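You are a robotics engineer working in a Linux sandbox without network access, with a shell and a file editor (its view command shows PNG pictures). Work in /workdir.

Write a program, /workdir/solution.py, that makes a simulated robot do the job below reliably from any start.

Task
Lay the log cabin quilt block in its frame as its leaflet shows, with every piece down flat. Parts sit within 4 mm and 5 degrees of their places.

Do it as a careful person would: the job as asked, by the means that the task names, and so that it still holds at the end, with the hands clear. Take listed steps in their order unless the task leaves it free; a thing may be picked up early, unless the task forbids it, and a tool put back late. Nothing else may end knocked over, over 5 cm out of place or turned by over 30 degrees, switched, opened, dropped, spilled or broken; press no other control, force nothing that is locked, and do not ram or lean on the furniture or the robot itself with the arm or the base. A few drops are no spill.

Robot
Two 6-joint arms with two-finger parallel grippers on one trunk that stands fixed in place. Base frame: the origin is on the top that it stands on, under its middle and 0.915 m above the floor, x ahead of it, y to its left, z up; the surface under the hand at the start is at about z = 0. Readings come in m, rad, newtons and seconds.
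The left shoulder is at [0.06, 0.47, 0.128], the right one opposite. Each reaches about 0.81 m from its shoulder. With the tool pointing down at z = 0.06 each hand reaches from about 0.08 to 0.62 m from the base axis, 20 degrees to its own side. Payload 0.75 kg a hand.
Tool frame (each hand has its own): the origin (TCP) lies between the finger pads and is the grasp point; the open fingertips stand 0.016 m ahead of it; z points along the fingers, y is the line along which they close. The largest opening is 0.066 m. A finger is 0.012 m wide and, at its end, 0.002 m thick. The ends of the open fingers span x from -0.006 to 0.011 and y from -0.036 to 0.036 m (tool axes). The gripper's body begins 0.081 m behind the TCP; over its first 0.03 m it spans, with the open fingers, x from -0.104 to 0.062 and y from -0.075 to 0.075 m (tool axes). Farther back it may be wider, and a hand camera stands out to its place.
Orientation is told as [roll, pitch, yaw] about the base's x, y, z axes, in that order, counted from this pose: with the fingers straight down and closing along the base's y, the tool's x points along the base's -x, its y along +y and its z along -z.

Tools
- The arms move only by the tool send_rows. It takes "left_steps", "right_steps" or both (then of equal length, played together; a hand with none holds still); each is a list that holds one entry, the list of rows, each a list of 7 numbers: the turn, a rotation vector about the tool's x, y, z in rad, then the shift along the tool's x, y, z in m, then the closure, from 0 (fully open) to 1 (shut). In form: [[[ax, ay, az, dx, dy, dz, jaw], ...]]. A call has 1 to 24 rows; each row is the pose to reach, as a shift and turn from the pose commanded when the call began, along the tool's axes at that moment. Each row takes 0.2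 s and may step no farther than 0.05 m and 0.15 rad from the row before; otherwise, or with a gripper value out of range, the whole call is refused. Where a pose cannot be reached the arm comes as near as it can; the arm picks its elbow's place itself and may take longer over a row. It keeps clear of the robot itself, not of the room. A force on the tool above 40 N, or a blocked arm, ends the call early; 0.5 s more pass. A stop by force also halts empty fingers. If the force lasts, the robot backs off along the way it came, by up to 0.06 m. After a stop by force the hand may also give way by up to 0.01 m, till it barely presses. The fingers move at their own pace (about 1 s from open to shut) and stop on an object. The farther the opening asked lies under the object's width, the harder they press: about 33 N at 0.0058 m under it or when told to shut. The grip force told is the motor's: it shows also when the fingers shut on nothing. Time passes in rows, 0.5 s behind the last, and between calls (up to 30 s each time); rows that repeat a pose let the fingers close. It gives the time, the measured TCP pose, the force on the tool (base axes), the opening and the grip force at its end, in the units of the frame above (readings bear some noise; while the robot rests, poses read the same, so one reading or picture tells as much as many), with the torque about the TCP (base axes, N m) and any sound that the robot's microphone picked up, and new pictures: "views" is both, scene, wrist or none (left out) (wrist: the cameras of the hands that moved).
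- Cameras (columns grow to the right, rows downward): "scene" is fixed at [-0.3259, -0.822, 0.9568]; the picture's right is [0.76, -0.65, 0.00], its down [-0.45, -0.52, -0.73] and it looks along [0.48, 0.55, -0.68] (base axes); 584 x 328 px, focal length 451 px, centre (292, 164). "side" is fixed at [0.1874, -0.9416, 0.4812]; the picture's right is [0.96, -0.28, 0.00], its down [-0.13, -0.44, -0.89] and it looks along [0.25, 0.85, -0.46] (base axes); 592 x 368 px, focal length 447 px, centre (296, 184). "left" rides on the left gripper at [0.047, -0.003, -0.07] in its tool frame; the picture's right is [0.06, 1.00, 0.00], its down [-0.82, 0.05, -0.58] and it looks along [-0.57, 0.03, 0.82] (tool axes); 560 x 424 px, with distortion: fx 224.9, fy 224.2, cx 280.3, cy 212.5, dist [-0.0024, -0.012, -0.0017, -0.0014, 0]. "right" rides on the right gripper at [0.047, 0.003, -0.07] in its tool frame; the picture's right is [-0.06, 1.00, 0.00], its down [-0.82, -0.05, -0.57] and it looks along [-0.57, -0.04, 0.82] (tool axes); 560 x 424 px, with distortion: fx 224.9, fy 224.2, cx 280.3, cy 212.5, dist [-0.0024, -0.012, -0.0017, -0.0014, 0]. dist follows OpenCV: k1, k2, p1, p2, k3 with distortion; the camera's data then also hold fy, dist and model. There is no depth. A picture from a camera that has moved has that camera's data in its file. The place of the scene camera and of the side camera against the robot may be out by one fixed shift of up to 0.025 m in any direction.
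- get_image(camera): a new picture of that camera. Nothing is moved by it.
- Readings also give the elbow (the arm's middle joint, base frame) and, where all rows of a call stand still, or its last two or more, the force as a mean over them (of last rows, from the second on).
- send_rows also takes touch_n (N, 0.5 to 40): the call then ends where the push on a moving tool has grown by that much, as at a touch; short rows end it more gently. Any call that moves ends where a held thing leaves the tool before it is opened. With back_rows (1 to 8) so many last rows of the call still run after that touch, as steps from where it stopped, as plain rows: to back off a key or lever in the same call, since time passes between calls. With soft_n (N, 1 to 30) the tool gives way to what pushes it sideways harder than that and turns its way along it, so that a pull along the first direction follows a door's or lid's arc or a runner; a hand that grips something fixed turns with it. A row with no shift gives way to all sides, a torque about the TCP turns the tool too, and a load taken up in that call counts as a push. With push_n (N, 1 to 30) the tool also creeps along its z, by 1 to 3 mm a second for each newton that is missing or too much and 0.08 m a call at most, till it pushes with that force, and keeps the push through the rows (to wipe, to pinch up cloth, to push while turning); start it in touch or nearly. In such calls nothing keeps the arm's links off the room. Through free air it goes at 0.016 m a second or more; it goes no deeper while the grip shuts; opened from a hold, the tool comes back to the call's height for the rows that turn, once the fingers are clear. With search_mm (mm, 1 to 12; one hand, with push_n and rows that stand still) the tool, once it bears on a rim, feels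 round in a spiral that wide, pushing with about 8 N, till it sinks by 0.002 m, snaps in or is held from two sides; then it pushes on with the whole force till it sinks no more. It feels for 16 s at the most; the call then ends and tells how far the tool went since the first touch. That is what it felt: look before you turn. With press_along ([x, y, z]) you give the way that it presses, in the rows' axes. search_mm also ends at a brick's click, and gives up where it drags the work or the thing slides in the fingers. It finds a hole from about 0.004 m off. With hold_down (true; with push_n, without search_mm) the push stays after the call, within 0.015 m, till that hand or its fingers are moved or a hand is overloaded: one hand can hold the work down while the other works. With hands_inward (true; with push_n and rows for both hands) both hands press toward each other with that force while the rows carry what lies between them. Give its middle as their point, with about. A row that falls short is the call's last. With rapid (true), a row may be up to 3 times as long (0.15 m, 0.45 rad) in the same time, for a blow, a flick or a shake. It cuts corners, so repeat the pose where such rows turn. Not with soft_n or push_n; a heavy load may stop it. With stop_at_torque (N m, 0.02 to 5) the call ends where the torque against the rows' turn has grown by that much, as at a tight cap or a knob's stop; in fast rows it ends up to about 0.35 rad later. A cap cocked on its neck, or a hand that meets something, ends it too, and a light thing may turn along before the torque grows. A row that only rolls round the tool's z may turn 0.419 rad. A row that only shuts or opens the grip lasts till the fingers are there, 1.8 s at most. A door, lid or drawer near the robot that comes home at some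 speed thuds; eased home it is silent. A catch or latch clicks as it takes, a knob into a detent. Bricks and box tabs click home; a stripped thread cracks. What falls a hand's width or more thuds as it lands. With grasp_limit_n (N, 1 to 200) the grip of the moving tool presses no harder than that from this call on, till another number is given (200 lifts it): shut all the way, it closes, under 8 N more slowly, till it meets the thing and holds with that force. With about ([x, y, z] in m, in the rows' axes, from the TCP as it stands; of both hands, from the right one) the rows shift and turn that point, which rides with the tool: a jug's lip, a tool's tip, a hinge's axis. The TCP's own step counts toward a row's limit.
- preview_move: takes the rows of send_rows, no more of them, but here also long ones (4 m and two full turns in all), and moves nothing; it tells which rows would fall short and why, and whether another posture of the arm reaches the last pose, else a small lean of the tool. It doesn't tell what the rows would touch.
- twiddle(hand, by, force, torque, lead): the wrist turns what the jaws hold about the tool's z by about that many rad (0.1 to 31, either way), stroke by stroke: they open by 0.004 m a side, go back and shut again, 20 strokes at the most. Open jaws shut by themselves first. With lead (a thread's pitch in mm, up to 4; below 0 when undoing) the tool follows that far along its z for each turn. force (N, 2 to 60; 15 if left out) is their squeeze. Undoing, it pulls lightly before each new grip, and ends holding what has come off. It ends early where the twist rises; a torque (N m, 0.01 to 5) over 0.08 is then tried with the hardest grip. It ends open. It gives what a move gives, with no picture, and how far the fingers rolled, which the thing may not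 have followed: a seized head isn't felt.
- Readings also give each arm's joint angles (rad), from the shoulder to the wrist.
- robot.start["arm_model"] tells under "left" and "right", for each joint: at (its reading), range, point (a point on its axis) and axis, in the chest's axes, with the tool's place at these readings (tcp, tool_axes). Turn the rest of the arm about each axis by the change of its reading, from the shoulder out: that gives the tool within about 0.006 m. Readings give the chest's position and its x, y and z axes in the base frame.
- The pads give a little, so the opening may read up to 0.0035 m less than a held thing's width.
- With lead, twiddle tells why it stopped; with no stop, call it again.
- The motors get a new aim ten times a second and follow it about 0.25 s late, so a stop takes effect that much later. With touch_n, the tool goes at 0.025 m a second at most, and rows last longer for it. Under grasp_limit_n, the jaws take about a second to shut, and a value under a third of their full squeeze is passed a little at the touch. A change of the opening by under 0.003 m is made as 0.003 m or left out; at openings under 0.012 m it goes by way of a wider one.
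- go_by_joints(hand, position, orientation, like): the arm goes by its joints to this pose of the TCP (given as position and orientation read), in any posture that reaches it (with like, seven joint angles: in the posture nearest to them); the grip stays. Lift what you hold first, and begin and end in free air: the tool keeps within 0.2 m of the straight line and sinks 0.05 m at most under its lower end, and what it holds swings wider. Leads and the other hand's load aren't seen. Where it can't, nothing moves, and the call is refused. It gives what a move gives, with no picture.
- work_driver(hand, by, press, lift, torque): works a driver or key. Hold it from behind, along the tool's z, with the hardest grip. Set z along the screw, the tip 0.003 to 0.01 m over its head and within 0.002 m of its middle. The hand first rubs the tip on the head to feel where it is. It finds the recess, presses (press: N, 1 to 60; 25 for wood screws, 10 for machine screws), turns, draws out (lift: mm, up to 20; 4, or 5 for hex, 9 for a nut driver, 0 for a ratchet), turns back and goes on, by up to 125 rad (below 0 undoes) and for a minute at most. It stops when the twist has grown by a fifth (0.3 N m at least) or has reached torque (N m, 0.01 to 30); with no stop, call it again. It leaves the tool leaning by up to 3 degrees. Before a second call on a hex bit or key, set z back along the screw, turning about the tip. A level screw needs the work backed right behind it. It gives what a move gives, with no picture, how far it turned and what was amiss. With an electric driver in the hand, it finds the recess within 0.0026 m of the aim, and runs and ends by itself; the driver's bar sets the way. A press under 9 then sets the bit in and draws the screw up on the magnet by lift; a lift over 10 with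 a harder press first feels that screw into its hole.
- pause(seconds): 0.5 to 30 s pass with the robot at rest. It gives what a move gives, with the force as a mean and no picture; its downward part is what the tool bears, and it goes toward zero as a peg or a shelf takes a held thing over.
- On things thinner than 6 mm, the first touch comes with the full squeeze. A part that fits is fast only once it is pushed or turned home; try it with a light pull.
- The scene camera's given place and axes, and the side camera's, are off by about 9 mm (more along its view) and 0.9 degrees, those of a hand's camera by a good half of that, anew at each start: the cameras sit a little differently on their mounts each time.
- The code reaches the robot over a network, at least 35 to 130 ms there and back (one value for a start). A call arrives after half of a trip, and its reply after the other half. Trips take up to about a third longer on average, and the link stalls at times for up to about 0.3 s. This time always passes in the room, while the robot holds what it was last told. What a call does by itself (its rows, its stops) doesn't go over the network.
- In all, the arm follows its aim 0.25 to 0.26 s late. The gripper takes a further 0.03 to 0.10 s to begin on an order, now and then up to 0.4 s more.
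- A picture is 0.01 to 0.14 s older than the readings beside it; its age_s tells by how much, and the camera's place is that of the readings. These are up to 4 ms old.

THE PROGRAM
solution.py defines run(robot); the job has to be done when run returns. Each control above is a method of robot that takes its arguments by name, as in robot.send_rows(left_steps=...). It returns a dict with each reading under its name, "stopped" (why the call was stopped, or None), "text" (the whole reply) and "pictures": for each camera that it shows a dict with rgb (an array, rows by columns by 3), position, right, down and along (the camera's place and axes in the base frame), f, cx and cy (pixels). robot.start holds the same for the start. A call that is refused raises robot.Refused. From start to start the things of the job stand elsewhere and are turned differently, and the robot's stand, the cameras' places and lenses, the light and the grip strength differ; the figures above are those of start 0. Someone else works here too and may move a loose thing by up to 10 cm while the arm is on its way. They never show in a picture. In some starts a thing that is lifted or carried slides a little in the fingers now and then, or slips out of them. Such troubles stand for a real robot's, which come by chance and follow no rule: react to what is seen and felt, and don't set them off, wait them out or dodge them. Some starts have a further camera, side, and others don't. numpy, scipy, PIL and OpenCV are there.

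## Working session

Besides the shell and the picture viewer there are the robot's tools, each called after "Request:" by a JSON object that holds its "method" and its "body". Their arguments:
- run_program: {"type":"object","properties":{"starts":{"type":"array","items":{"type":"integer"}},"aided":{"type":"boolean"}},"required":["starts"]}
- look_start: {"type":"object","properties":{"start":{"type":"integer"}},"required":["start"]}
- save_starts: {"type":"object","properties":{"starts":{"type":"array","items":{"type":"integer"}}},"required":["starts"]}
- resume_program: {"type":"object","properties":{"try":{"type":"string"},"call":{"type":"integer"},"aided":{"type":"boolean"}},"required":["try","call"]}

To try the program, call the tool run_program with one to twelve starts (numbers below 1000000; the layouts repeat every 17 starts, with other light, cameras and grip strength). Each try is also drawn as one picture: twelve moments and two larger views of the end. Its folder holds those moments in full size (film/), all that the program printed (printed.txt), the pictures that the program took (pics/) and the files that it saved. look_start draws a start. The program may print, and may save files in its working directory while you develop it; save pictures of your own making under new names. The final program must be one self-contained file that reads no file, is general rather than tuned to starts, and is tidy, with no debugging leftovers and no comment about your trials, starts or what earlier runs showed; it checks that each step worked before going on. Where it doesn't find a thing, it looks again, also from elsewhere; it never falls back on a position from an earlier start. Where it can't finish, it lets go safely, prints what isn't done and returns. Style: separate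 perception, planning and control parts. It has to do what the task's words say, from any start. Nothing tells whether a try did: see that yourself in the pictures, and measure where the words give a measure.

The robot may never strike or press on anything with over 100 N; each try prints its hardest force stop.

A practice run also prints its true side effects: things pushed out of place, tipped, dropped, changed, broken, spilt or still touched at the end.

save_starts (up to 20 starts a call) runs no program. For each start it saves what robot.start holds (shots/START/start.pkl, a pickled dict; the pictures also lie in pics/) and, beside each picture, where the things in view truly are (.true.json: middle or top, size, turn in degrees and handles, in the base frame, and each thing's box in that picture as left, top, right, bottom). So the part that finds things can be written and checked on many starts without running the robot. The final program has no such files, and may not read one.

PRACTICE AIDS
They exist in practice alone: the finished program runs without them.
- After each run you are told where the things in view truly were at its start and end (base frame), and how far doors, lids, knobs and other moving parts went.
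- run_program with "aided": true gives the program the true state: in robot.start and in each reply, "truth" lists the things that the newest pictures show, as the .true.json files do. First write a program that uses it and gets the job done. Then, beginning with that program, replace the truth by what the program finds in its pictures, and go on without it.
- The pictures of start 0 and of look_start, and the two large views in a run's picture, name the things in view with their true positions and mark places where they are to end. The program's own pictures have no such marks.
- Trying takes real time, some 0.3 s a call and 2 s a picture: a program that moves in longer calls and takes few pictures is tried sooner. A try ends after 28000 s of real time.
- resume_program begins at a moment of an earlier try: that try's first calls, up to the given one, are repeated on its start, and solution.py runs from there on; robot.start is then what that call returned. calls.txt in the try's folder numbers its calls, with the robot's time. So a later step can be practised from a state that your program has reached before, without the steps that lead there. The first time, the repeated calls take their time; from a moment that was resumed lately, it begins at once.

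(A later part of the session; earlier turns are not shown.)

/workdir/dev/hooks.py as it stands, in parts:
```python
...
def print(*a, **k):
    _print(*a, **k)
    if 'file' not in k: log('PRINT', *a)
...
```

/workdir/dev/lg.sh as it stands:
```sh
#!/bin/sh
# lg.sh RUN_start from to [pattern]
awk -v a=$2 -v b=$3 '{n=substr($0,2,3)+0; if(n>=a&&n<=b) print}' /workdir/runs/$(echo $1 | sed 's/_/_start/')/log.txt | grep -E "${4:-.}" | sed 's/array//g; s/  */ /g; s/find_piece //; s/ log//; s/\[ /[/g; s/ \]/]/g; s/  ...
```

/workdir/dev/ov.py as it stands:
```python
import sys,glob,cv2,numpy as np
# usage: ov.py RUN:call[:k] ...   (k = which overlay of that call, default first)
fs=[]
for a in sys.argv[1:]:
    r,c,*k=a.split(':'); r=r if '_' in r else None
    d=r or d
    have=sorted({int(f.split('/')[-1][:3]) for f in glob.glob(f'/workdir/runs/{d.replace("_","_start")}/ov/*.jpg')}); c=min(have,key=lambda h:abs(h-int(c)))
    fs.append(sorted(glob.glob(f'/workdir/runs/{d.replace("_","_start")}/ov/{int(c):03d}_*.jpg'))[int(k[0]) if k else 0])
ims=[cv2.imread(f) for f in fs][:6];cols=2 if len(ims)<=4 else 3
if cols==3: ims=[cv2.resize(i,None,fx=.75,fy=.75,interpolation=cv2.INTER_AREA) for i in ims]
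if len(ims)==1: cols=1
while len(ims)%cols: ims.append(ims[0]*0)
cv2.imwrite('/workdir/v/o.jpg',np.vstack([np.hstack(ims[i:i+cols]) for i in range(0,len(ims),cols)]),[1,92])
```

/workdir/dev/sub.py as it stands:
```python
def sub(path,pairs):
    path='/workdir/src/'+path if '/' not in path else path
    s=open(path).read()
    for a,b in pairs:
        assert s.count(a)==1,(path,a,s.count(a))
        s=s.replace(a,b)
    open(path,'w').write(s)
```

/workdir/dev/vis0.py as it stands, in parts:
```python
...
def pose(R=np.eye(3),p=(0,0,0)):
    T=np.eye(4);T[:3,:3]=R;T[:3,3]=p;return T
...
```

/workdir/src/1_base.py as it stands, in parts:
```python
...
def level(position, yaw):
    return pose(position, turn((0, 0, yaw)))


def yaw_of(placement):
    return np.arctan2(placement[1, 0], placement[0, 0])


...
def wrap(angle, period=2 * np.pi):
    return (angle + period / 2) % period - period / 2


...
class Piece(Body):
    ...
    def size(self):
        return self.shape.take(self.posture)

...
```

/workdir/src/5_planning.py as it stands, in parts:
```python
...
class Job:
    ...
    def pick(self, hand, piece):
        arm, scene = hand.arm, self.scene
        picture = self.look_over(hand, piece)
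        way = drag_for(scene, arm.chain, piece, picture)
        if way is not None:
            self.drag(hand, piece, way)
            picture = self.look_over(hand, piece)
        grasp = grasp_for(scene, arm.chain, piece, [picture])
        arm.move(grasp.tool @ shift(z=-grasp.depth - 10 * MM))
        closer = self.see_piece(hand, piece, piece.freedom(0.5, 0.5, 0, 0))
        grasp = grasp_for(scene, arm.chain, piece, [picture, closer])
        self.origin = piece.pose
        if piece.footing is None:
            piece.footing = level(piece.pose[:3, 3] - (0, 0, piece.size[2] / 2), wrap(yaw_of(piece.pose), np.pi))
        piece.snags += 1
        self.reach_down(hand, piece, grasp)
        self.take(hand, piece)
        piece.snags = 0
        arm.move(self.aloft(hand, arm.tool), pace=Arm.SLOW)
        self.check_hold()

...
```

```bash
cd /workdir; W=200 dev/lg.sh 036_82 610 999 "" | head -120
```

```text
[610 1286] print red hearth square other [0.99] [-0.2 -0.8 -0.4 0. 0.1 0.1]
[610 1286] print red hearth square top [0.0, 0.24] None
[610 1286] print red hearth square top [0.09, 0.26] None
[610 1286] print red hearth square top [0.03, 0.22] None
[610 1286] print red hearth square top [0.04, 0.22] None
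[611 1293] move r [254. -504.3 69.5] 7 miss [-0.7 -0.9 1.6 0.2 -0.2 -0.] calls 1 op 65.3
[612 1293] print red hearth square other [0.99] [-0.5 0.2 0.7 0.3 0.3 0.1]
[612 1293] print red hearth square top [-0.02, 0.22] None
[612 1293] print red hearth square top [0.11, 0.27] None
[612 1293] print red hearth square top [0.02, 0.22] None
[612 1293] print red hearth square top [0.03, 0.28] None
[612 1293] REACH_DOWN right red hearth square
[613 1300] move r [254.2 -504.6 63.9] 8 miss [-0.9 -0.3 0.5 0.1 0.1 -0.2] calls 1 op 65.3
[614 1302] move r [254.2 -504.6 48.9] 8 miss [-0. 0.7 -0.3 -0. 0.2 -0.] calls 1 op 65.3
[616 1306] move r [254.1 -504. 105.8] 8 miss [-0.1 -0.2 0.2 0. 0. -0.1] calls 1 op 48.5
[616 1306] TURN_OVER right red hearth square
[617 1312] move r [259.2 -529.8 109.1] -82 miss [0.4 -0.2 1.3 -0.3 -0.1 -0.1] calls 1 op 48.5
[618 1312] held [0.98] [0.4 -0.1 11. 0.4 0.1 179.8] 
[619 1314] PRINT Mishap: the right arm stopped: out of reach.
[621 1317] SET_DOWN
[622 1320] move r [254.1 -504.7 106.] -82 miss [-0.4 -0.5 0.4 0. -0.1 0.1] calls 1 op 48.5
[623 1322] move r [254.1 -504.7 50.] -82 miss [-0.7 0.5 0.5 0.1 -0. 0.1] calls 1 op 48.5
[623 1322] LET_GO
[624 1323] PICK right red hearth square
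[626 1329] move r [253.4 -504.6 109.9] 8 miss [0.6 0.4 0.4 0.1 -0.1 0.1] calls 2 op 65.3
[627 1329] print red hearth square other [0.99] [-0. -0. -0.4 0. 1.2 -0.2]
[627 1329] print red hearth square top [0.02, 0.19] None
[627 1329] print red hearth square top [0.09, 0.22] None
[627 1329] print red hearth square top [0.02, 0.28] None
[627 1329] print red hearth square top [0.05, 0.2] None
[628 1336] move r [253.2 -503.8 69.5] 8 miss [-0.4 0.1 0.1 0.1 0. -0.] calls 1 op 65.3
[629 1336] print red hearth square other [0.99] [0. -0.6 0.3 -0.2 0. -0.2]
[629 1336] print red hearth square top [0.02, 0.28] None
[629 1336] print red hearth square top [0.09, 0.23] None
[629 1336] print red hearth square top [0.02, 0.22] None
[629 1336] print red hearth square top [0.06, 0.2] None
[629 1336] REACH_DOWN right red hearth square
[630 1342] move r [253.4 -503.7 63.7] 8 miss [0.2 0.6 -0.6 0.1 0.2 0.1] calls 1 op 65.3
[631 1345] move r [253.4 -503.9 48.7] 8 miss [0.6 -0.7 0.8 -0. -0.2 -0.1] calls 1 op 65.3
[633 1349] move r [254.1 -504.3 107.1] 7 miss [0.6 -0. -0.5 0. 0. -0.2] calls 1 op 48.5
[633 1349] TURN_OVER right red hearth square
[634 1354] move r [258.4 -530.3 109.8] -83 miss [-0.2 -0.5 1.5 -0.2 -0.1 -0.1] calls 1 op 48.5
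[635 1354] held [0.98] [-0.7 -0. 10.1 0.5 0.2 90.1] 
[636 1356] PRINT Mishap: the right arm stopped: out of reach.
[638 1360] SET_DOWN
[639 1362] move r [254.2 -505.6 106.9] -83 miss [0.2 0.3 0.6 0.1 0.2 0.] calls 1 op 48.5
[640 1364] move r [254.2 -505.6 50.8] -83 miss [0.1 -0.5 -0.4 -0. 0.1 0.] calls 1 op 48.5
[640 1364] LET_GO
[641 1365] PICK right red hearth square
[643 1372] move r [254.1 -505.7 109.9] 7 miss [0.9 -0.2 0.6 0.2 -0. 0.2] calls 2 op 65.3
[644 1372] print red hearth square other [0.99] [0.2 0.7 -0.2 0.2 0.1 -0.]
[644 1372] print red hearth square top [0.02, 0.2] None
[644 1372] print red hearth square top [0.08, 0.26] None
[644 1372] print red hearth square top [0.01, 0.23] None
[644 1372] print red hearth square top [0.04, 0.18] None
[645 1377] move r [254.5 -505. 69.7] 7 miss [-0.1 -0.8 0.8 -0. 0.2 0.] calls 1 op 65.3
[646 1377] print red hearth square other [0.99] [0. -0. 0.2 -0. 0.1 -0.]
[646 1377] print red hearth square top [0.03, 0.22] None
[646 1377] print red hearth square top [0.09, 0.26] None
[646 1377] print red hearth square top [-0.0, 0.23] None
[646 1377] print red hearth square top [0.05, 0.18] None
[646 1377] REACH_DOWN right red hearth square
[647 1381] move r [254.6 -504.9 63.7] 7 miss [1. -0.5 0.5 -0. -0. 0.1] calls 1 op 65.3
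[648 1384] move r [254.5 -504.9 48.7] 7 miss [-0.7 0.2 0.3 0.1 -0.1 -0.2] calls 1 op 65.3
[650 1388] move r [253.4 -504.4 106.5] 7 miss [-0.5 -0.5 -0.2 0.1 0.1 -0.3] calls 1 op 48.5
[650 1388] TURN_OVER right red hearth square
[651 1393] move r [258.7 -529.1 109.4] -83 miss [0.2 -0.8 1. -0.4 -0.2 -0.3] calls 1 op 48.5
[652 1393] held [0.98] [1.2 -0.2 10.6 -0.4 0.3 0.1] 
[653 1395] PRINT Mishap: the right arm stopped: out of reach.
[655 1399] SET_DOWN
[656 1401] move r [253.9 -503.8 106.4] -83 miss [-0.1 0.5 -0.4 0.1 0.1 -0.1] calls 1 op 48.5
[657 1403] move r [253.9 -503.8 50.3] -83 miss [0.3 -0.5 0.3 -0.1 -0. 0.] calls 1 op 48.5
[657 1403] LET_GO
[658 1404] PICK right red hearth square
[660 1410] move r [254.4 -505.7 109.9] 7 miss [0.5 0.2 0.6 0. -0.1 0.2] calls 2 op 65.3
[661 1410] print red hearth square other [0.99] [-0.7 -0.2 -0.1 -0.2 -1.2 -0.2]
[661 1410] print red hearth square top [0.0, 0.2] None
[661 1410] print red hearth square top [0.07, 0.22] None
[661 1410] print red hearth square top [0.01, 0.25] None
[661 1410] print red hearth square top [0.06, 0.21] None
[662 1416] move r [254.2 -504.5 69.8] 7 miss [0.3 0.2 0.4 -0.1 -0. 0.2] calls 1 op 65.3
[663 1416] print red hearth square other [0.99] [-0.3 0.2 0.4 -0. 0. -0.1]
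[663 1416] print red hearth square top [0.02, 0.23] None
[663 1416] print red hearth square top [0.07, 0.25] None
[663 1416] print red hearth square top [0.01, 0.19] None
[663 1416] print red hearth square top [0.05, 0.23] None
[663 1416] REACH_DOWN right red hearth square
[664 1421] move r [254.6 -504.5 63.9] 7 miss [0.1 0.4 0.4 0.1 0.2 -0.] calls 1 op 65.3
[665 1424] move r [254.5 -504.6 48.9] 7 miss [0.2 -0. 0.2 -0. 0.1 0.] calls 1 op 65.3
[667 1427] move r [254.9 -504.4 106.5] 7 miss [-0.9 0.3 0.3 -0. -0. -0.1] calls 1 op 48.5
[667 1427] TURN_OVER right red hearth square
[668 1433] move r [258.9 -529.9 109.4] -83 miss [-0.3 -0.5 1.2 -0.4 -0.2 -0.1] calls 1 op 48.5
[669 1433] held [0.98] [0. -0. 10.7 0.2 0. -90.] 
[670 1434] PRINT Mishap: the right arm stopped: out of reach.
[672 1438] SET_DOWN
[673 1440] move r [254.2 -505.2 106.3] -83 miss [-0.6 -0.4 0.2 0.2 0. -0.1] calls 1 op 48.5
[674 1443] move r [254.2 -505.2 50.2] -83 miss [0.4 -0.7 0.3 0. 0.2 -0.1] calls 1 op 48.5
[674 1443] LET_GO
[675 1444] PICK right red hearth square
[677 1450] move r [254.4 -505.9 109.9] 7 miss [0.7 0.2 0.8 0.1 0. -0.2] calls 2 op 65.3
[678 1450] print red hearth square other [0.99] [-0.3 -1.1 -0.7 -0.1 0.3 0.1]
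[678 1450] print red hearth square top [0.0, 0.24] None
[678 1450] print red hearth square top [0.09, 0.25] None
[678 1450] print red hearth square top [0.03, 0.22] None
[678 1450] print red hearth square top [0.04, 0.25] None
[679 1456] move r [254.6 -505.1 69.3] 7 miss [-0.4 -0.1 2. 0.1 -0. -0.2] calls 1 op 65.3
[680 1456] print red hearth square other [0.99] [-0.5 -0.3 0.7 0.3 0.5 -0.]
[680 1456] print red hearth square top [-0.01, 0.23] None
[680 1456] print red hearth square top [0.11, 0.27] None
[680 1456] print red hearth square top [0.01, 0.22] None
[680 1456] print red hearth square top [0.04, 0.27] None
[680 1456] REACH_DOWN right red hearth square
[681 1462] move r [254.7 -504.8 63.8] 7 miss [-0.7 0.5 -0.1 -0.1 0.2 -0.2] calls 1 op 65.3
[682 1464] move r [254.6 -504.8 48.8] 7 miss [0.4 0.7 0.5 0.1 0.1 -0.1] calls 1 op 65.3
[684 1468] move r [255.5 -504.2 106.7] 8 miss [-1. -0.1 -0.9 0. 0.1 -0.2] calls 1 op 48.5
[684 1468] TURN_OVER right red hearth square
[685 1474] move r [258.7 -530.2 109.6] -83 miss [-0.6 0.3 0.7 -0.6 -0.1 -0.] calls 1 op 48.5
[686 1474] held [0.98] [-0.7 -0.2 10.6 -0.7 -0.7 -180.] 
[687 1475] PRINT Mishap: the right arm stopped: out of reach.
[687 1475] PRINT Not done, as the right arm stopped: out of reach. Not laid: red hearth square.
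```

```bash
cd /workdir; W=170 dev/lg.sh 036_82 540 610 "" | grep -v "print red hearth square top \[-\?0.[012][0-9]*, 0.[012][0-9]*\] None" | grep -v "move " | head -70
```

```text
[541 1122] held [0.87] [0.6 -0.1 9.4 0. -0.2 -0.2] SLID 1.3
[541 1122] follow frame True L3000 e0.88 c0.95 ends[1.0, 1.0] rel [-0.1 -0. -0.1 -0. 0. -0.1] chi 0.6 at [249.9 -103. 0.] -10.7
[544 1126] held [0.85] [0.9 -0. 9. 0.3 -0.7 -0.2] 
[544 1126] follow frame True L2212 e0.88 c0.96 ends[1.0, 1.0] rel [-0.1 -0.2 0.2 0. 0. 0.] chi 0.9 at [249.9 -103. 0.] -10.7
[547 1133] held [0.87] [0.6 -0. 9.3 0.1 0.5 -0.1] 
[547 1133] follow frame True L2237 e0.89 c0.95 ends[1.0, 1.0] rel [-0.2 0. -0.3 -0. 0. -0.1] chi 1.1 at [250.1 -103.1 0.] -10.6
[547 1133] MISFIT along 0.9 outward [-3.7 -3.9] up [24.9 26.]
[548 1137] PUSH_OUT right short cream
[548 1137] LET_GO
[551 1139] held [0.89] [0.4 -0.2 3.5 0.4 -1.7 0.1] SLID 1.7
[551 1139] follow frame True L1862 e0.86 c0.93 ends[0.97, 1.0] rel [0.1 -0.3 0. 0. 0. -0.1] chi 0.6 at [250.1 -102.9 0.] -10.6
[551 1139] MISFIT along 1.1 outward [-3.1 -3.2] up [-0.6 -2.5]
[553 1142] held [0.87] [0.2 -0. 3.7 0.3 -1.7 0.] 
[553 1142] follow frame True L1872 e0.91 c0.91 ends[1.0, 1.0] rel [0.3 0.1 0. 0. 0. -0.] chi 0.6 at [249.8 -102.9 0.] -10.6
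[553 1142] MISFIT along 0.2 outward [-0.3 -0.3] up [0.4 0.2]
[553 1142] LET_GO
[554 1143] CHECK right short cream
[556 1146] follow frame True L2770 e0.87 c0.96 ends[1.0, 1.0] rel [-0.3 0.3 0. 0. 0. 0.1] chi 0.8 at [250. -103.1 0.] -10.7
[556 1146] print short cream top [0.96] [-1.3 0.1 -0.6 -0. 0.6 -0.]
[556 1146] MISFIT along -1.0 outward [-0.4 -0.4] up [-0.3 -0.1]
[556 1146] PICK right red hearth square
[558 1150] follow red hearth square True L390 e1.00 c0.99 ends[1.0, 0.99] rel [0.9 -2.1 3.3 0. -0. 0.] chi 1.3 at [253.9 -505.1 24.1] -82.5
[560 1153] print red hearth square top [0.99] [0.1 0.2 0.6 0.1 -0.1 0.]
[560 1153] REACH_DOWN right red hearth square
[564 1161] INSERT right red hearth square
[564 1161] FORCED DROP mid red hearth square
[567 1167] PRINT Mishap: forced drop.
[568 1168] GIVE_UP_HOLD
[569 1168] SEARCH red hearth square
[571 1170] find_anyhow e0 red hearth square True (([214.9, -269.7, 28.3]), ([-8.4, 11.4, 64.1]), 1)
[573 1182] find_on_tray e1 red hearth square False False
[573 1182] find_anyhow e1 red hearth square True (([215.1, -269.1, 26.8]), ([-9., 13.8, 62.8]), 1)
[573 1182] PICK right red hearth square
[575 1197] print red hearth square other [1.0] [0.1 0.2 0.1 0. 0.1 -0.]
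[577 1204] print red hearth square other [0.99] [0.1 -0.1 0.4 0.2 -0.2 -0.1]
[577 1204] REACH_DOWN right red hearth square
[581 1217] TURN_OVER right red hearth square
[584 1226] held [0.98] [0.2 -0.1 10.4 -0. 0.2 0.1] 
[585 1227] PRINT Mishap: the right arm stopped: out of reach.
[587 1231] SET_DOWN
[589 1236] LET_GO
[590 1237] PICK right red hearth square
[593 1243] print red hearth square other [0.99] [-1.2 0.1 -0.2 -0.4 -0.8 -0.6]
[595 1250] print red hearth square other [0.99] [-0.1 0.4 0.3 0.2 -0.4 -0.]
[595 1250] REACH_DOWN right red hearth square
[599 1264] TURN_OVER right red hearth square
[601 1269] held [0.98] [0.1 -0.1 11.3 -0. 0.2 -90.1] 
[602 1271] PRINT Mishap: the right arm stopped: out of reach.
[604 1275] SET_DOWN
[606 1279] LET_GO
[607 1280] PICK right red hearth square
[610 1286] print red hearth square other [0.99] [-0.2 -0.8 -0.4 0. 0.1 0.1]
```

```bash
cd /workdir; cat > /tmp/e3.py <<'EOF'
exec(open('/workdir/dev/sub.py').read())
sub('5_planning.py',[('''            piece.footing = level(piece.pose[:3, 3] - (0, 0, piece.size[2] / 2), wrap(yaw_of(piece.pose), np.pi))
''','''            yaw = wrap(yaw_of(piece.pose), piece.period)
            piece.footing = level(piece.pose[:3, 3] - (0, 0, piece.size[2] / 2), yaw)
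''')])
EOF
python3 /tmp/e3.py; python3 - <<'EOF'
import cv2,numpy as np
ims=[cv2.imread(f'/workdir/runs/036_start{s}/film.png') for s in (81,91,92)]
print([i.shape for i in ims])
h=ims[0].shape[0]
out=[i[int(h*0.55):] for i in ims]
w=min(o.shape[1] for o in out)
cv2.imwrite('/workdir/v/o.jpg',np.vstack([o[:,:w] for o in out]),[1,90])
EOF
```

```text
[(1000, 1280, 3), (1000, 1280, 3), (1000, 1280, 3)]
```

View /workdir/v/o.jpg

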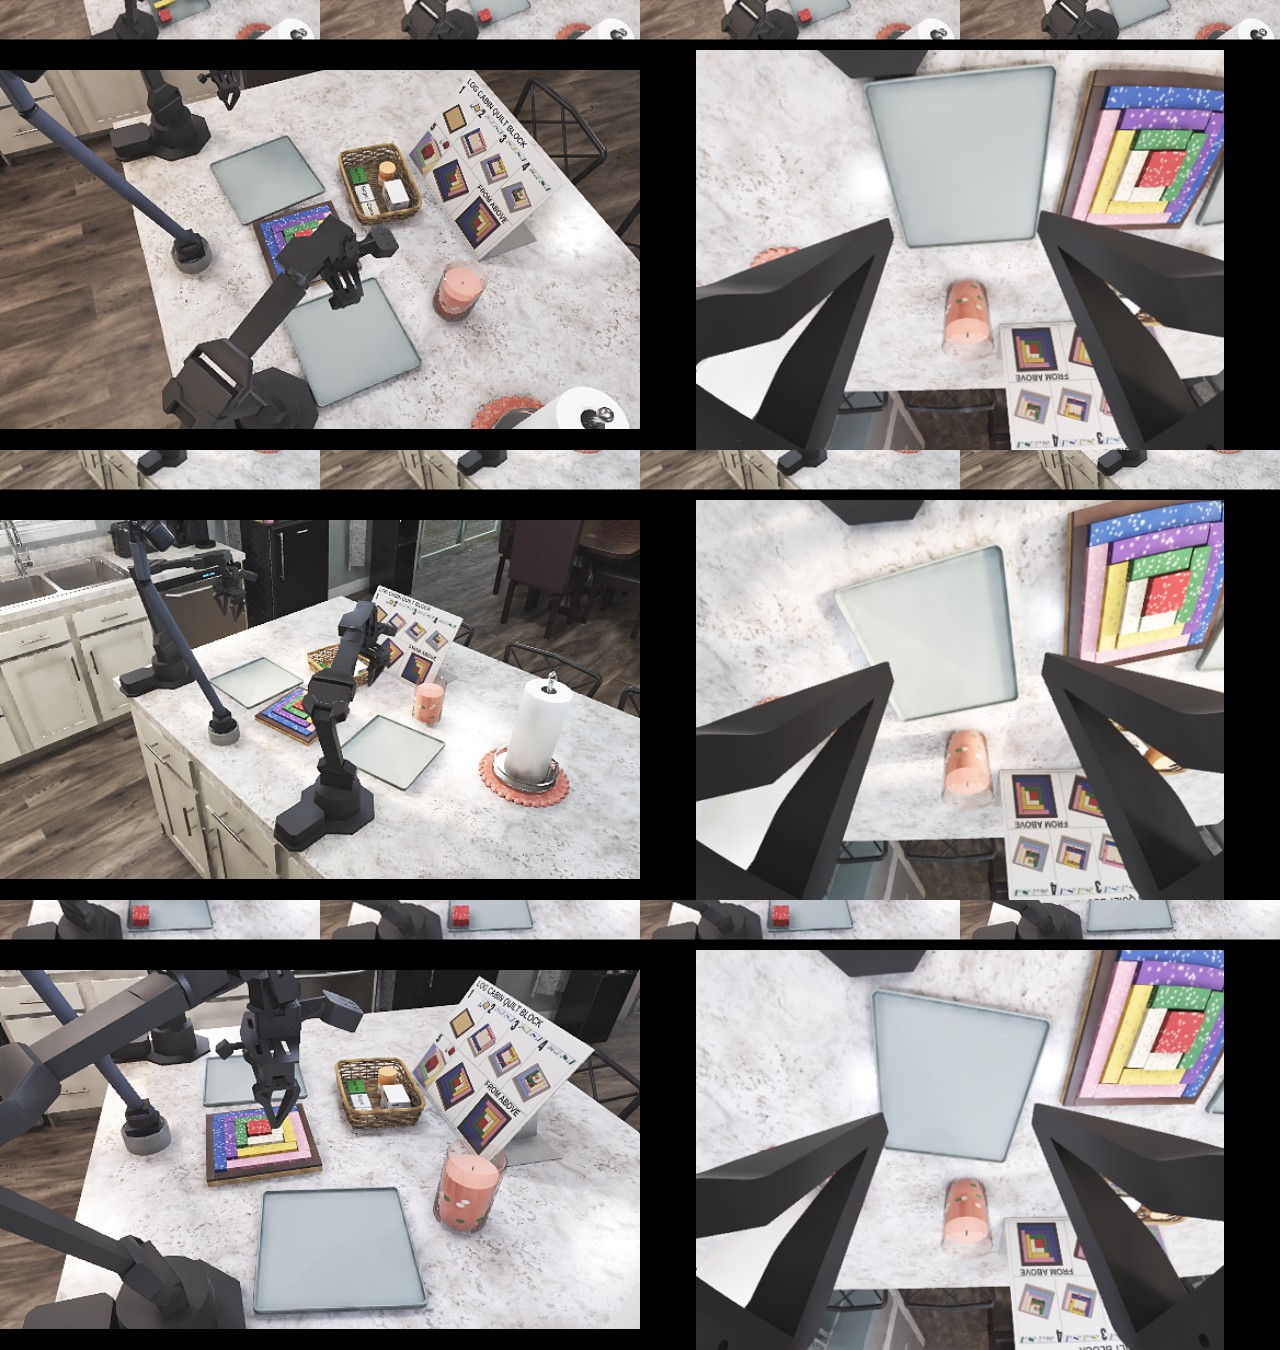

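```bash
cd /workdir; grep -n "PRINT" runs/036_start87/log.txt | cut -c1-110 | head -14;  W=170 dev/lg.sh 036_87 118 190 "" | grep -v "top \[-\?0.[012][0-9]*, -\?0.[0123][0-9]*\] None" | head -100
```

```text
100:[ 73   141] PRINT Mishap: forced drop.
183:[121   289] PRINT Mishap: the left arm stopped: stopped in row 7 (left hand): the held thing left the tool
223:[152   354] PRINT Mishap: the fingers do not get down beside the short blue log.
248:[170   386] PRINT Mishap: the short blue log does not go down.
260:[178   400] PRINT Mishap: the short blue log does not go down.
303:[210   455] PRINT Mishap: forced drop.
353:[246   556] PRINT Mishap: the left arm stopped: stopped in row 7 (left hand): the held thing left the tool
392:[274   619] PRINT Mishap: the fingers do not get down beside the long pink log.
404:[281   630] PRINT Mishap: the fingers do not get down beside the long pink log.
419:[291   649] PRINT Mishap: the long pink log is not where it was.
460:[318   723] PRINT Mishap: the long pink log does not go down.
472:[324   733] PRINT Mishap: the long pink log does not go down.
540:[372   825] PRINT Mishap: forced drop.
687:[476  1031] PRINT Mishap: forced drop.
[118 282] move l [282.1 296.5 26.] -11 miss [-0.1 -0.6 -0.2 0.1 -0. -0.] calls 1 op 40.9
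[120 286] move l [282.2 295.7 84.9] -11 miss [0.7 -1.9 0. -0.1 -0. -0.2] calls 1 op 23.4
[120 286] HAND_ON left short blue
[121 289] REPLY stopped in row 7 (left hand): the held thing left the tool; the commanded pose is now the measured one ['t: 288.8', "left joints allow a turn about the to
[121 289] PRINT Mishap: the left arm stopped: stopped in row 7 (left hand): the held thing left the tool; the commanded pose is now the measured one.
[122 290] GIVE_UP_HOLD
[123 291] SEARCH short blue
[124 294] move l [218.2 196.4 180.] 0 miss [1.6 -0.1 1.9 -0.3 -0.1 0.] calls 1 op 65.8
[125 294] find_on_tray e2 long pink True (([244.4, 183., 11.]), ([0., 0., -10.3]), 0)
[125 294] find_on_tray e2 short pink True (([284.1, 233.8, 11.9]), ([0., 0., -8.5]), 0)
[125 294] find_anyhow e0 short blue True (([274.7, 296.5, 11.6]), ([0.9, 0.4, -9.8]), 3)
[126 304] move l [213.4 307.1 88.] -10 miss [0.3 -0.1 -2.3 0.1 -0.1 0.2] calls 1 op 65.8
[127 304] find_on_tray e1 short blue True (([275.9, 296.8, 12.1]), ([0., 0., -10.1]), 3)
[127 304] print short blue top [0.99] [0.1 0.2 -0.7 -0.1 0. -0.]
[127 304] PICK left short blue
[128 306] move l [214.7 307.9 88.] -10 miss [0.8 -1.8 2.7 -0.4 -0. 0.3] calls 1 op 40.9
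[129 306] print short blue top [0.99] [0. -0.2 -0. 0.2 0.1 -0.]
[130 309] move l [275.9 296.6 45.] -10 miss [-0.2 -0.6 1.1 -0.3 -0. 0.1] calls 1 op 40.9
[131 309] print short blue top [0.98] [-0.3 0.3 -0.1 0.2 0. -0.1]
[131 309] REACH_DOWN left short blue
[132 311] move l [275.6 296.7 38.8] -10 miss [-0.5 1. 0.8 0.1 0.1 -0.2] calls 1 op 40.9
[133 314] move l [275.7 296.8 25.8] -10 miss [-0.5 0.2 -0.4 0.3 0.4 0.1] calls 1 op 40.9
[135 318] move l [275.7 296.5 84.1] -10 miss [1.8 -2.4 1.9 0.2 0. 0.2] calls 1 op 23.2
[135 318] HAND_ON left short blue
[136 322] move l [155. -78.8 83.6] 3 miss [-1. -0.1 1.4 0.1 0. -0.1] calls 1 op 23.2
[137 322] held [0.98] [0.3 0.1 9.5 0.2 -0.3 -0.2] 
[137 322] follow frame True L1352 e0.89 c0.97 ends[1.0, 1.0] rel [-0. -0. 0. 0. 0. -0.1] chi 0.4 at [215.3 -119.3 0.] 2.6
[142 333] move l [213. -76.1 57.5] 3 miss [0.7 0.3 -1.2 0. 0.1 0.2] calls 5 op 23.2
[143 333] held [0.98] [0.3 0.1 9.6 0.4 -0.3 -0.2] 
[143 333] follow frame True L798 e0.74 c0.86 ends[0.78, 0.41] rel [-0. -0. -0.1 -0. 0. -0.] chi 0.3 at [215.3 -119.3 0.] 2.6
[144 336] move l [213. -76.1 37.9] 3 miss [0.6 -0.1 -1.7 0.3 0.1 -0.] calls 1 op 23.2
[144 336] LET_GO
[145 337] MISFIT along 55.4 outward [-1.6 -176.1] up [0. 0.]
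[145 337] PICK right short blue
[146 342] move l [200. 220. 300.] 0 miss [0.3 0.5 1. 0. -0. 0.1] calls 1 op 36.3
[147 346] move r [151.7 -79. 97.] 3 miss [1.5 1.6 3.6 0.3 -0. -0.4] calls 1 op 40.8
[148 346] follow frame True L2044 e0.94 c0.97 ends[1.0, 1.0] rel [-0.2 -0. -0. 0. -0. -0.] chi 0.3 at [215.5 -119.2 0.] 2.6
[148 346] print short blue top [0.97] [-0.1 -0. -0.7 -0.1 0.2 0.1]
[149 349] move r [214. -76.1 56.3] 3 miss [2. 3.9 3.1 0.2 -0. -0.5] calls 1 op 40.8
[150 349] follow frame True L1026 e0.94 c0.88 ends[0.87, 0.93] rel [0.1 0.1 -0.1 0. -0. -0.] chi 0.5 at [215.3 -119.2 0.] 2.6
[150 349] print short blue top [0.99] [-0.4 0. -0.2 0.1 0. -0.1]
[150 349] REACH_DOWN right short blue
[151 351] move r [213.5 -76.1 50.] 3 miss [2.4 2.8 3.6 0.5 -0.2 -0.2] calls 1 op 40.8
[152 354] move r [213.5 -76.1 37.] 3 miss [1.1 0.9 3.8 0.4 -0.2 -0.2] calls 1 op 40.8
[152 354] PRINT Mishap: the fingers do not get down beside the short blue.
[152 354] MISFIT along 55.4 outward [-175.7 -1.2] up [-0.7 -1.2]
[152 354] PICK right short blue
[153 356] move r [151.4 -79. 96.] 3 miss [1.8 -0.8 3.1 0.4 -0. -0.2] calls 1 op 40.8
[154 356] follow frame True L2008 e0.94 c0.97 ends[1.0, 1.0] rel [0.1 -0.2 -0.2 -0. 0. 0.1] chi 0.8 at [215.2 -119.2 0.] 2.5
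[154 356] print short blue top [0.97] [0.1 -0. 0.4 -0.1 0.3 0.]
[155 359] move r [213.8 -76.1 56.4] 3 miss [-1.2 1.1 2.8 0.1 -0.2 -0.2] calls 1 op 40.8
[156 359] follow frame True L1028 e0.89 c0.82 ends[0.84, 0.99] rel [0.2 0.2 -0.2 0.1 -0. -0.1] chi 1.5 at [215. -119.1 0.] 2.6
[156 359] print short blue top [0.99] [-0.4 0.1 -0.2 0.1 -0.1 0.1]
[156 359] REACH_DOWN right short blue
[158 362] move r [213.1 -76.2 50.1] 3 miss [1.7 1.5 2.2 0.3 -0.1 -0.1] calls 1 op 31.8
[159 365] move r [213.1 -76.1 40.7] 3 miss [1.8 1.7 2.1 0.4 -0.1 -0.1] calls 1 op 31.8
[160 367] settle miss [0.2 0.6 1. -0.1 0.1 -0.1] calls 1
[162 370] move r [213.6 -75.6 88.8] 3 miss [1.6 0.5 2.4 0.2 0.2 -0.2] calls 1 op 23.2
[162 370] INSERT right short blue
[163 376] move r [134.2 -198.3 88.6] 93 miss [2. 0.9 2.1 0.3 -0. -0.1] calls 1 op 23.2
[164 376] held [0.98] [0.1 -0. 4.1 -0. -0. 0.] 
[164 376] follow frame True L926 e0.94 c0.96 ends[0.71, 1.0] rel [-0.2 -0.7 -0. 0.1 0.1 -0.] chi 1.0 at [214.9 -119. 0.] 2.5
[167 382] move r [131.4 -138.5 62.9] 93 miss [0.4 1.4 0.8 0.2 0.2 -0.1] calls 3 op 23.2
[168 382] held [0.98] [0.2 -0. 4.3 0. -0.2 0.] 
[168 382] follow frame True L236 e0.93 c0.97 ends[1.0] rel [0. -0. -0.1 -0. -0. -0.] chi 0.3 at [214.8 -118.9 0.] 2.5
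[169 386] move r [131.1 -133. 44.7] 93 miss [0.5 -0.6 0.9 -0.1 -0. -0.1] calls 1 op 23.2
[170 386] held [0.98] [0.2 0. 4.5 -0. -2.1 0.] 
[170 386] follow frame True L409 e0.88 c0.98 ends[0.91, 0.79] rel [0.5 -0.6 -0.2 -0.1 -0. 0.2] chi 1.1 at [214.4 -118.5 0.] 2.4
[170 386] MISFIT along 1.1 outward [-4.9 -5.1] up [5.7 0.2]
[170 386] PRINT Mishap: the short blue does not go down.
[170 386] INSERT right short blue
[171 389] move r [133.4 -197.2 88.5] 92 miss [1.3 0.6 1.5 0.1 -0.2 -0.5] calls 1 op 23.2
[172 389] held [0.98] [0.2 -0. 4.2 -0.1 -2. -0.] 
[172 389] follow frame True L921 e0.95 c0.96 ends[1.0] rel [-0.6 0. 0. 0.1 0.1 0.] chi 1.6 at [214.7 -118.5 0.] 2.4
[175 396] move r [131.2 -137.4 62.8] 92 miss [1.5 1. 1. 0.2 -0. -0.3] calls 3 op 23.2
[176 396] held [0.98] [0.2 0.1 4.6 -0. -2. -0.] 
[176 396] follow frame True L244 e0.98 c0.97 ends[1.0] rel [0.1 0.1 0. -0. -0. -0.] chi 0.4 at [214.8 -118.5 0.] 2.4
[177 400] move r [131.1 -131.9 44.4] 92 miss [0.6 -0.7 3.8 0.3 -0.1 -0.] calls 1 op 23.2
[178 400] held [0.82] [0.2 -0. 4.8 -0.1 -4.3 -0.1] 
[178 400] follow frame True L393 e0.86 c0.88 ends[0.87, 0.25] rel [0.1 -0.2 -0. -0. 0. -0.] chi 0.4 at [214.7 -118.3 0.] 2.5
[178 400] MISFIT along 1.5 outward [-5. -4.7] up [9.9 2.1]
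[178 400] PRINT Mishap: the short blue does not go down.
[178 400] INSERT right short blue
[179 403] move r [133.9 -196.2 88.2] 93 miss [1.1 0.6 1. 0.2 0. -0.] calls 1 op 23.2
[180 403] held [0.99] [0.4 0. 4.4 0.1 -6. -0.2] 
[180 403] follow frame True L904 e0.98 c0.96 ends[1.0] rel [-0.2 0.2 0.2 0.1 0. 0.] chi 0.9 at [214.7 -118.5 0.] 2.5
[182 408] move r [131.2 -136.2 62.6] 93 miss [0.1 1.3 0.7 0.1 0.1 0.1] calls 2 op 23.2
[183 408] held [0.98] [0.5 0. 4.5 0.2 -6.1 -0.2] 
[183 408] follow frame True L261 e0.93 c0.94 ends[1.0] rel [-0.2 0. 0.1 -0. 0. -0.] chi 0.6 at [214.8 -118.5 0.] 2.4
[184 412] move r [130.9 -130.7 44.4] 93 miss [0.2 -0.9 0.4 -0. -0.1 0.] calls 1 op 23.2
[185 412] held [0.98] [0.4 0. 4.7 0.2 -6.3 -0.2] 
[185 412] follow frame True L434 e0.92 c0.90 ends[0.96, 0.25] rel [0.2 0.2 0. -0. -0. 0.1] chi 0.5 at [214.7 -118.7 0.] 2.4
[185 412] MISFIT along 1.3 outward [-4.2 -4.5] up [2.8 2.3]
[186 414] move r [130.8 -130.8 43.3] 93 miss [0.5 -0.5 0.4 -0.1 -0. 0.1] calls 1 op 23.2
[186 414] PUSH_OUT right short blue
[186 414] LET_GO
[188 417] move r [131.3 -131.2 41.5] 93 miss [0.1 -0.4 -1. -0.2 0.1 0.] calls 1 op 28.3
[190 418] held [0.98] [0.7 0. 5.5 0.1 -6.4 -0.1] 
[190 418] follow frame True L545 e0.91 c0.92 ends[1.0, 0.71] rel [-0. -0.3 -0.1 -0. -0. 0.1] chi 0.5 at [214.7 -118.4 0.] 2.3
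[190 418] MISFIT along 1.3 outward [-4.1 -5.2] up [-0.5 0.1]
```

```bash
cd /workdir; grep -n "PRINT" runs/036_start89/log.txt | cut -c1-110 | head -2; grep -n "PRINT" runs/036_start91/log.txt | cut -c1-110 | head -7; grep -n "PRINT" runs/036_start92/log.txt | cut -c1-110 | head -4; grep -n "PRINT" runs/036_start81/log.txt | cut -c1-110 | head -5;  W=170 dev/lg.sh 036_89 14 36 "" | head -50
```

```text
46:[ 32    65] PRINT Mishap: the long blue log is not seen in the fingers.
228:[153   293] PRINT Mishap: forced drop.
46:[ 34    65] PRINT Mishap: forced drop.
172:[117   224] PRINT Mishap: the long pink log is not seen in the fingers.
189:[130   252] PRINT Mishap: the long pink log is not seen in the fingers.
229:[163   321] PRINT Mishap: forced drop.
316:[219   449] PRINT Mishap: forced drop.
422:[279   574] PRINT Mishap: the short purple log is not where it was.
448:[298   621] PRINT Mishap: forced drop.
38:[ 27    52] PRINT Mishap: the left arm stopped: stopped in row 7 (left hand): the held thing left the tool;
121:[ 83   159] PRINT Mishap: the right arm stopped: stopped in row 8 (right hand): the held thing left the to
149:[ 96   198] PRINT Mishap: the short blue log is not in the fingers.
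345:[220   480] PRINT Mishap: forced drop.
41:[ 30    59] PRINT Mishap: forced drop.
63:[ 40    97] PRINT Mishap: the long blue log is not where it was.
81:[ 48   133] PRINT Mishap: the long blue log is not where it was.
100:[ 56   168] PRINT Mishap: the long blue log is not where it was.
202:[122   324] PRINT Mishap: forced drop.
[15 29] mount left True [-5.1 3.4 -3.6 -0.7 -0. 0.4]
[16 31] move l [190. 50. 250.] 0 miss [0.2 0. -0.5 0.1 -0. -0.] calls 1 op 65.7
[17 31] follow frame True L1120 e0.99 c0.99 ends[0.98, 1.0] rel [14.5 11.1 4.4 -1.6 3.7 -1.3] chi 2.9 at [237.7 -89.5 0.] -7.1
[17 31] find_frame True ['L1120 e0.99 c0.99 ends[0.98, 1.0]'] (([237.7, -89.5]), np.float64(-7.1))
[18 35] move l [200. 220. 300.] 0 miss [-0.1 -0.1 1. -0.1 -0.2 0.2] calls 1 op 65.7
[19 35] find_on_tray e2 long blue True (([265.7, 315., 13.7]), ([0., 0., -0.4]), 0)
[19 35] find_on_tray e2 short blue True (([252.9, 134.1, 11.7]), ([0., 0., -0.2]), 0)
[19 35] find_on_tray e2 long pink True (([274.5, 195.3, 16.5]), ([0., 0., -0.3]), 0)
[19 35] find_on_tray e2 short pink True (([305.1, 254.5, 15.6]), ([0., 0., -0.4]), 0)
[19 35] find_on_tray e2 short cream True (([173.4, 255.4, 23.4]), ([0., 0., -0.5]), 0)
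[19 35] PICK left long blue
[20 42] move l [191. 315.5 88.] 0 miss [0.4 -0.3 1.6 -0. 0.1 -0.1] calls 1 op 40.6
[21 42] follow long blue True L519 e0.97 c1.00 ends[0.88, 1.0] rel [0.1 -0.8 0.3 0. 0.1 -0.1] chi 0.4 at [265.5 316. 13.4] -0.4
[21 42] GRASP merit 29 room 2.5 op 40 depth 9
[22 45] move l [331.8 315.6 46.9] 0 miss [0.2 0.2 -0.1 -0.1 -0.3 0.1] calls 1 op 40.6
[23 45] print long blue top [0.0, 0.0] None
[23 45] follow long blue True L417 e0.99 c0.99 ends[0.86] rel [-0.4 -0.6 0.7 -0. 0.1 0.] chi 0.6 at [264.8 316.9 12.7] -0.3
[23 45] GRASP merit 29 room 2.5 op 40 depth 9
[23 45] REACH_DOWN left long blue
[24 48] move l [331.1 316.6 40.2] 0 miss [0. -0.1 -0.6 0.1 0. 0.2] calls 1 op 40.6
[25 51] move l [331.1 316.6 27.2] 0 miss [0.4 0.2 -0.2 0.1 -0.1 0.2] calls 1 op 40.6
[27 55] move l [331.5 316.3 83.9] 0 miss [0.9 -0.9 -0.4 0. 0.2 -0.1] calls 1 op 23.4
[27 55] INSERT left long blue
[28 59] move l [251.3 -4.7 85.1] -7 miss [-0.6 -0.4 0.5 0.1 -0.1 -0.] calls 1 op 23.4
[29 59] held [0.0, 0.0] L313 e0.98 c0.98 ends[1.0] [-66.8 0.1 9.8 0.1 0.1 -0.] 
[29 59] follow frame True L148 e0.98 c1.00 ends[1.0, 0.94] rel [-0.9 0.1 -0.8 -0.1 0. -0.] chi 0.9 at [238.4 -88.4 0.] -6.8
[31 65] move l [311.8 -12.4 50.7] -7 miss [0.2 0.9 0.9 0.1 0.1 0.2] calls 2 op 23.4
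[32 65] held [0.0, 0.0] L307 e0.85 c0.98 ends[0.25] None 
[32 65] PRINT Mishap: the long blue is not seen in the fingers.
[32 65] SET_DOWN
[33 71] move l [331.5 316.5 83.4] 0 miss [2.1 0.1 0.8 -0.1 -0.1 -0.1] calls 1 op 23.4
[34 74] move l [331.5 316.5 27.6] 0 miss [0.3 0.1 -0.9 0.1 -0.1 0.1] calls 1 op 23.4
[34 74] LET_GO
[35 75] PICK left long blue
[36 78] move l [190.3 317.2 88.] 0 miss [0.7 -0.6 1.1 0.1 0.1 -0.1] calls 1 op 40.6
```

```bash
cd /workdir; grep -c "GRASP merit" runs/036_*/log.txt; python3 dev/ov.py 036_89:21 :23 :32 036_91:116 :129 036_92:95; W=170 dev/lg.sh 036_91 104 131 "" | head -50
```

```text
runs/036_start81/log.txt:5
runs/036_start82/log.txt:2
runs/036_start83/log.txt:2
runs/036_start84/log.txt:0
runs/036_start85/log.txt:4
runs/036_start86/log.txt:4
runs/036_start87/log.txt:2
runs/036_start88/log.txt:0
runs/036_start89/log.txt:4
runs/036_start90/log.txt:0
runs/036_start91/log.txt:5
runs/036_start92/log.txt:2
[104 199] move r [185.8 -180.6 97.] 100 miss [-0.1 0.4 0.1 0.1 0.1 0.1] calls 1 op 36.3
[105 199] follow frame True L1248 e0.96 c0.91 ends[0.67, 1.0] rel [-0.1 0.1 0.1 0.1 0. -0.1] chi 0.6 at [259.7 -92.3 0.] 10.1
[105 199] print short blue top [0.99] [0.6 0.6 -1.6 -0.1 0. -0.1]
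[105 199] MISFIT along 1.3 outward [0.1 0.2] up [-1.8 -1.6]
[105 199] PICK left long pink
[106 205] move r [240. -370. 300.] 0 miss [-0.7 -0.3 -1.5 -0.1 0.2 0.1] calls 1 op 36.3
[107 208] move l [221.3 170.9 88.] 1 miss [-0.9 -0.9 0.2 0. -0. -0.1] calls 1 op 40.3
[108 208] follow long pink True L526 e1.00 c0.99 ends[1.0, 0.97] rel [-0.8 -0. 0.5 0. 0. -0.1] chi 0.3 at [284.4 172. 11.7] 1.0
[109 211] move l [284.4 172. 45.2] 1 miss [-0.6 1.3 0.2 -0.2 0. 0.2] calls 1 op 40.3
[110 211] print long pink top [0.82] [-0.1 0.2 -0.1 0.1 0. -0.]
[110 211] REACH_DOWN left long pink
[111 213] move l [284.3 172. 39.] 1 miss [-0.1 -0.5 1.2 -0. -0.2 -0.1] calls 1 op 40.3
[112 215] move l [284.3 172. 26.] 1 miss [0.4 -1.2 0.2 0.1 -0.1 -0.2] calls 1 op 40.3
[113 217] settle miss [0.1 -0.3 -1. -0. -0.1 -0.2] calls 1
[115 221] move l [284.8 172. 83.1] 1 miss [-0.4 0.6 -1.6 0.2 0.1 -0.1] calls 1 op 23.3
[115 221] HAND_ON left long pink
[116 224] move l [184.4 -11.1 83.] 10 miss [0.5 1. -0.4 0.3 0.1 -0.2] calls 1 op 23.3
[117 224] held [0.5, 0.5] L427 e0.87 c0.92 ends[0.2] None 
[117 224] PRINT Mishap: the long pink is not seen in the fingers.
[117 224] SET_DOWN
[118 230] move l [271.5 292. 83.] 1 miss [1.3 0. -1.1 0.1 0.2 -0.1] calls 1 op 23.3
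[119 233] move l [271.5 292. 27.3] 1 miss [0.6 0.6 -0.1 0.1 0.1 0.] calls 1 op 23.3
[119 233] LET_GO
[120 234] PICK left long pink
[121 237] move l [209.7 291.1 88.] 1 miss [1.5 1. -1.6 -0.1 0. 0.2] calls 1 op 40.3
[122 237] print long pink top [0.86] [-0.1 0.3 -1. 0.1 0.1 0.3]
[123 239] move l [271.9 292.9 45.1] 2 miss [0. -0.1 -0.8 -0.1 -0.2 -0.1] calls 1 op 40.3
[124 239] print long pink top [0.8] [-0. 0.1 0.2 0.1 0.1 -0.1]
[124 239] REACH_DOWN left long pink
[125 241] move l [271.9 292.9 39.1] 2 miss [-0.8 0.6 -0.1 -0.1 0.1 -0.] calls 1 op 40.3
[126 244] move l [272. 293. 26.1] 2 miss [0.1 0.1 0.7 0. 0.2 -0.1] calls 1 op 40.3
[128 248] move l [272.1 292.9 85.] 1 miss [-0.4 0.5 -1. 0.1 0.3 -0.] calls 1 op 23.3
[128 248] HAND_ON left long pink
[129 252] move l [184.4 -11.1 84.7] 10 miss [-0.6 0.7 0.2 -0.1 0.1 -0.1] calls 1 op 23.3
[130 252] held [0.49, 0.49] L428 e0.92 c0.93 ends[0.2] None 
[130 252] PRINT Mishap: the long pink is not seen in the fingers.
[130 252] SET_DOWN
[131 257] move l [271.5 292. 84.7] 1 miss [0.2 -0.2 -1.2 0.3 -0. -0.1] calls 1 op 23.3
```

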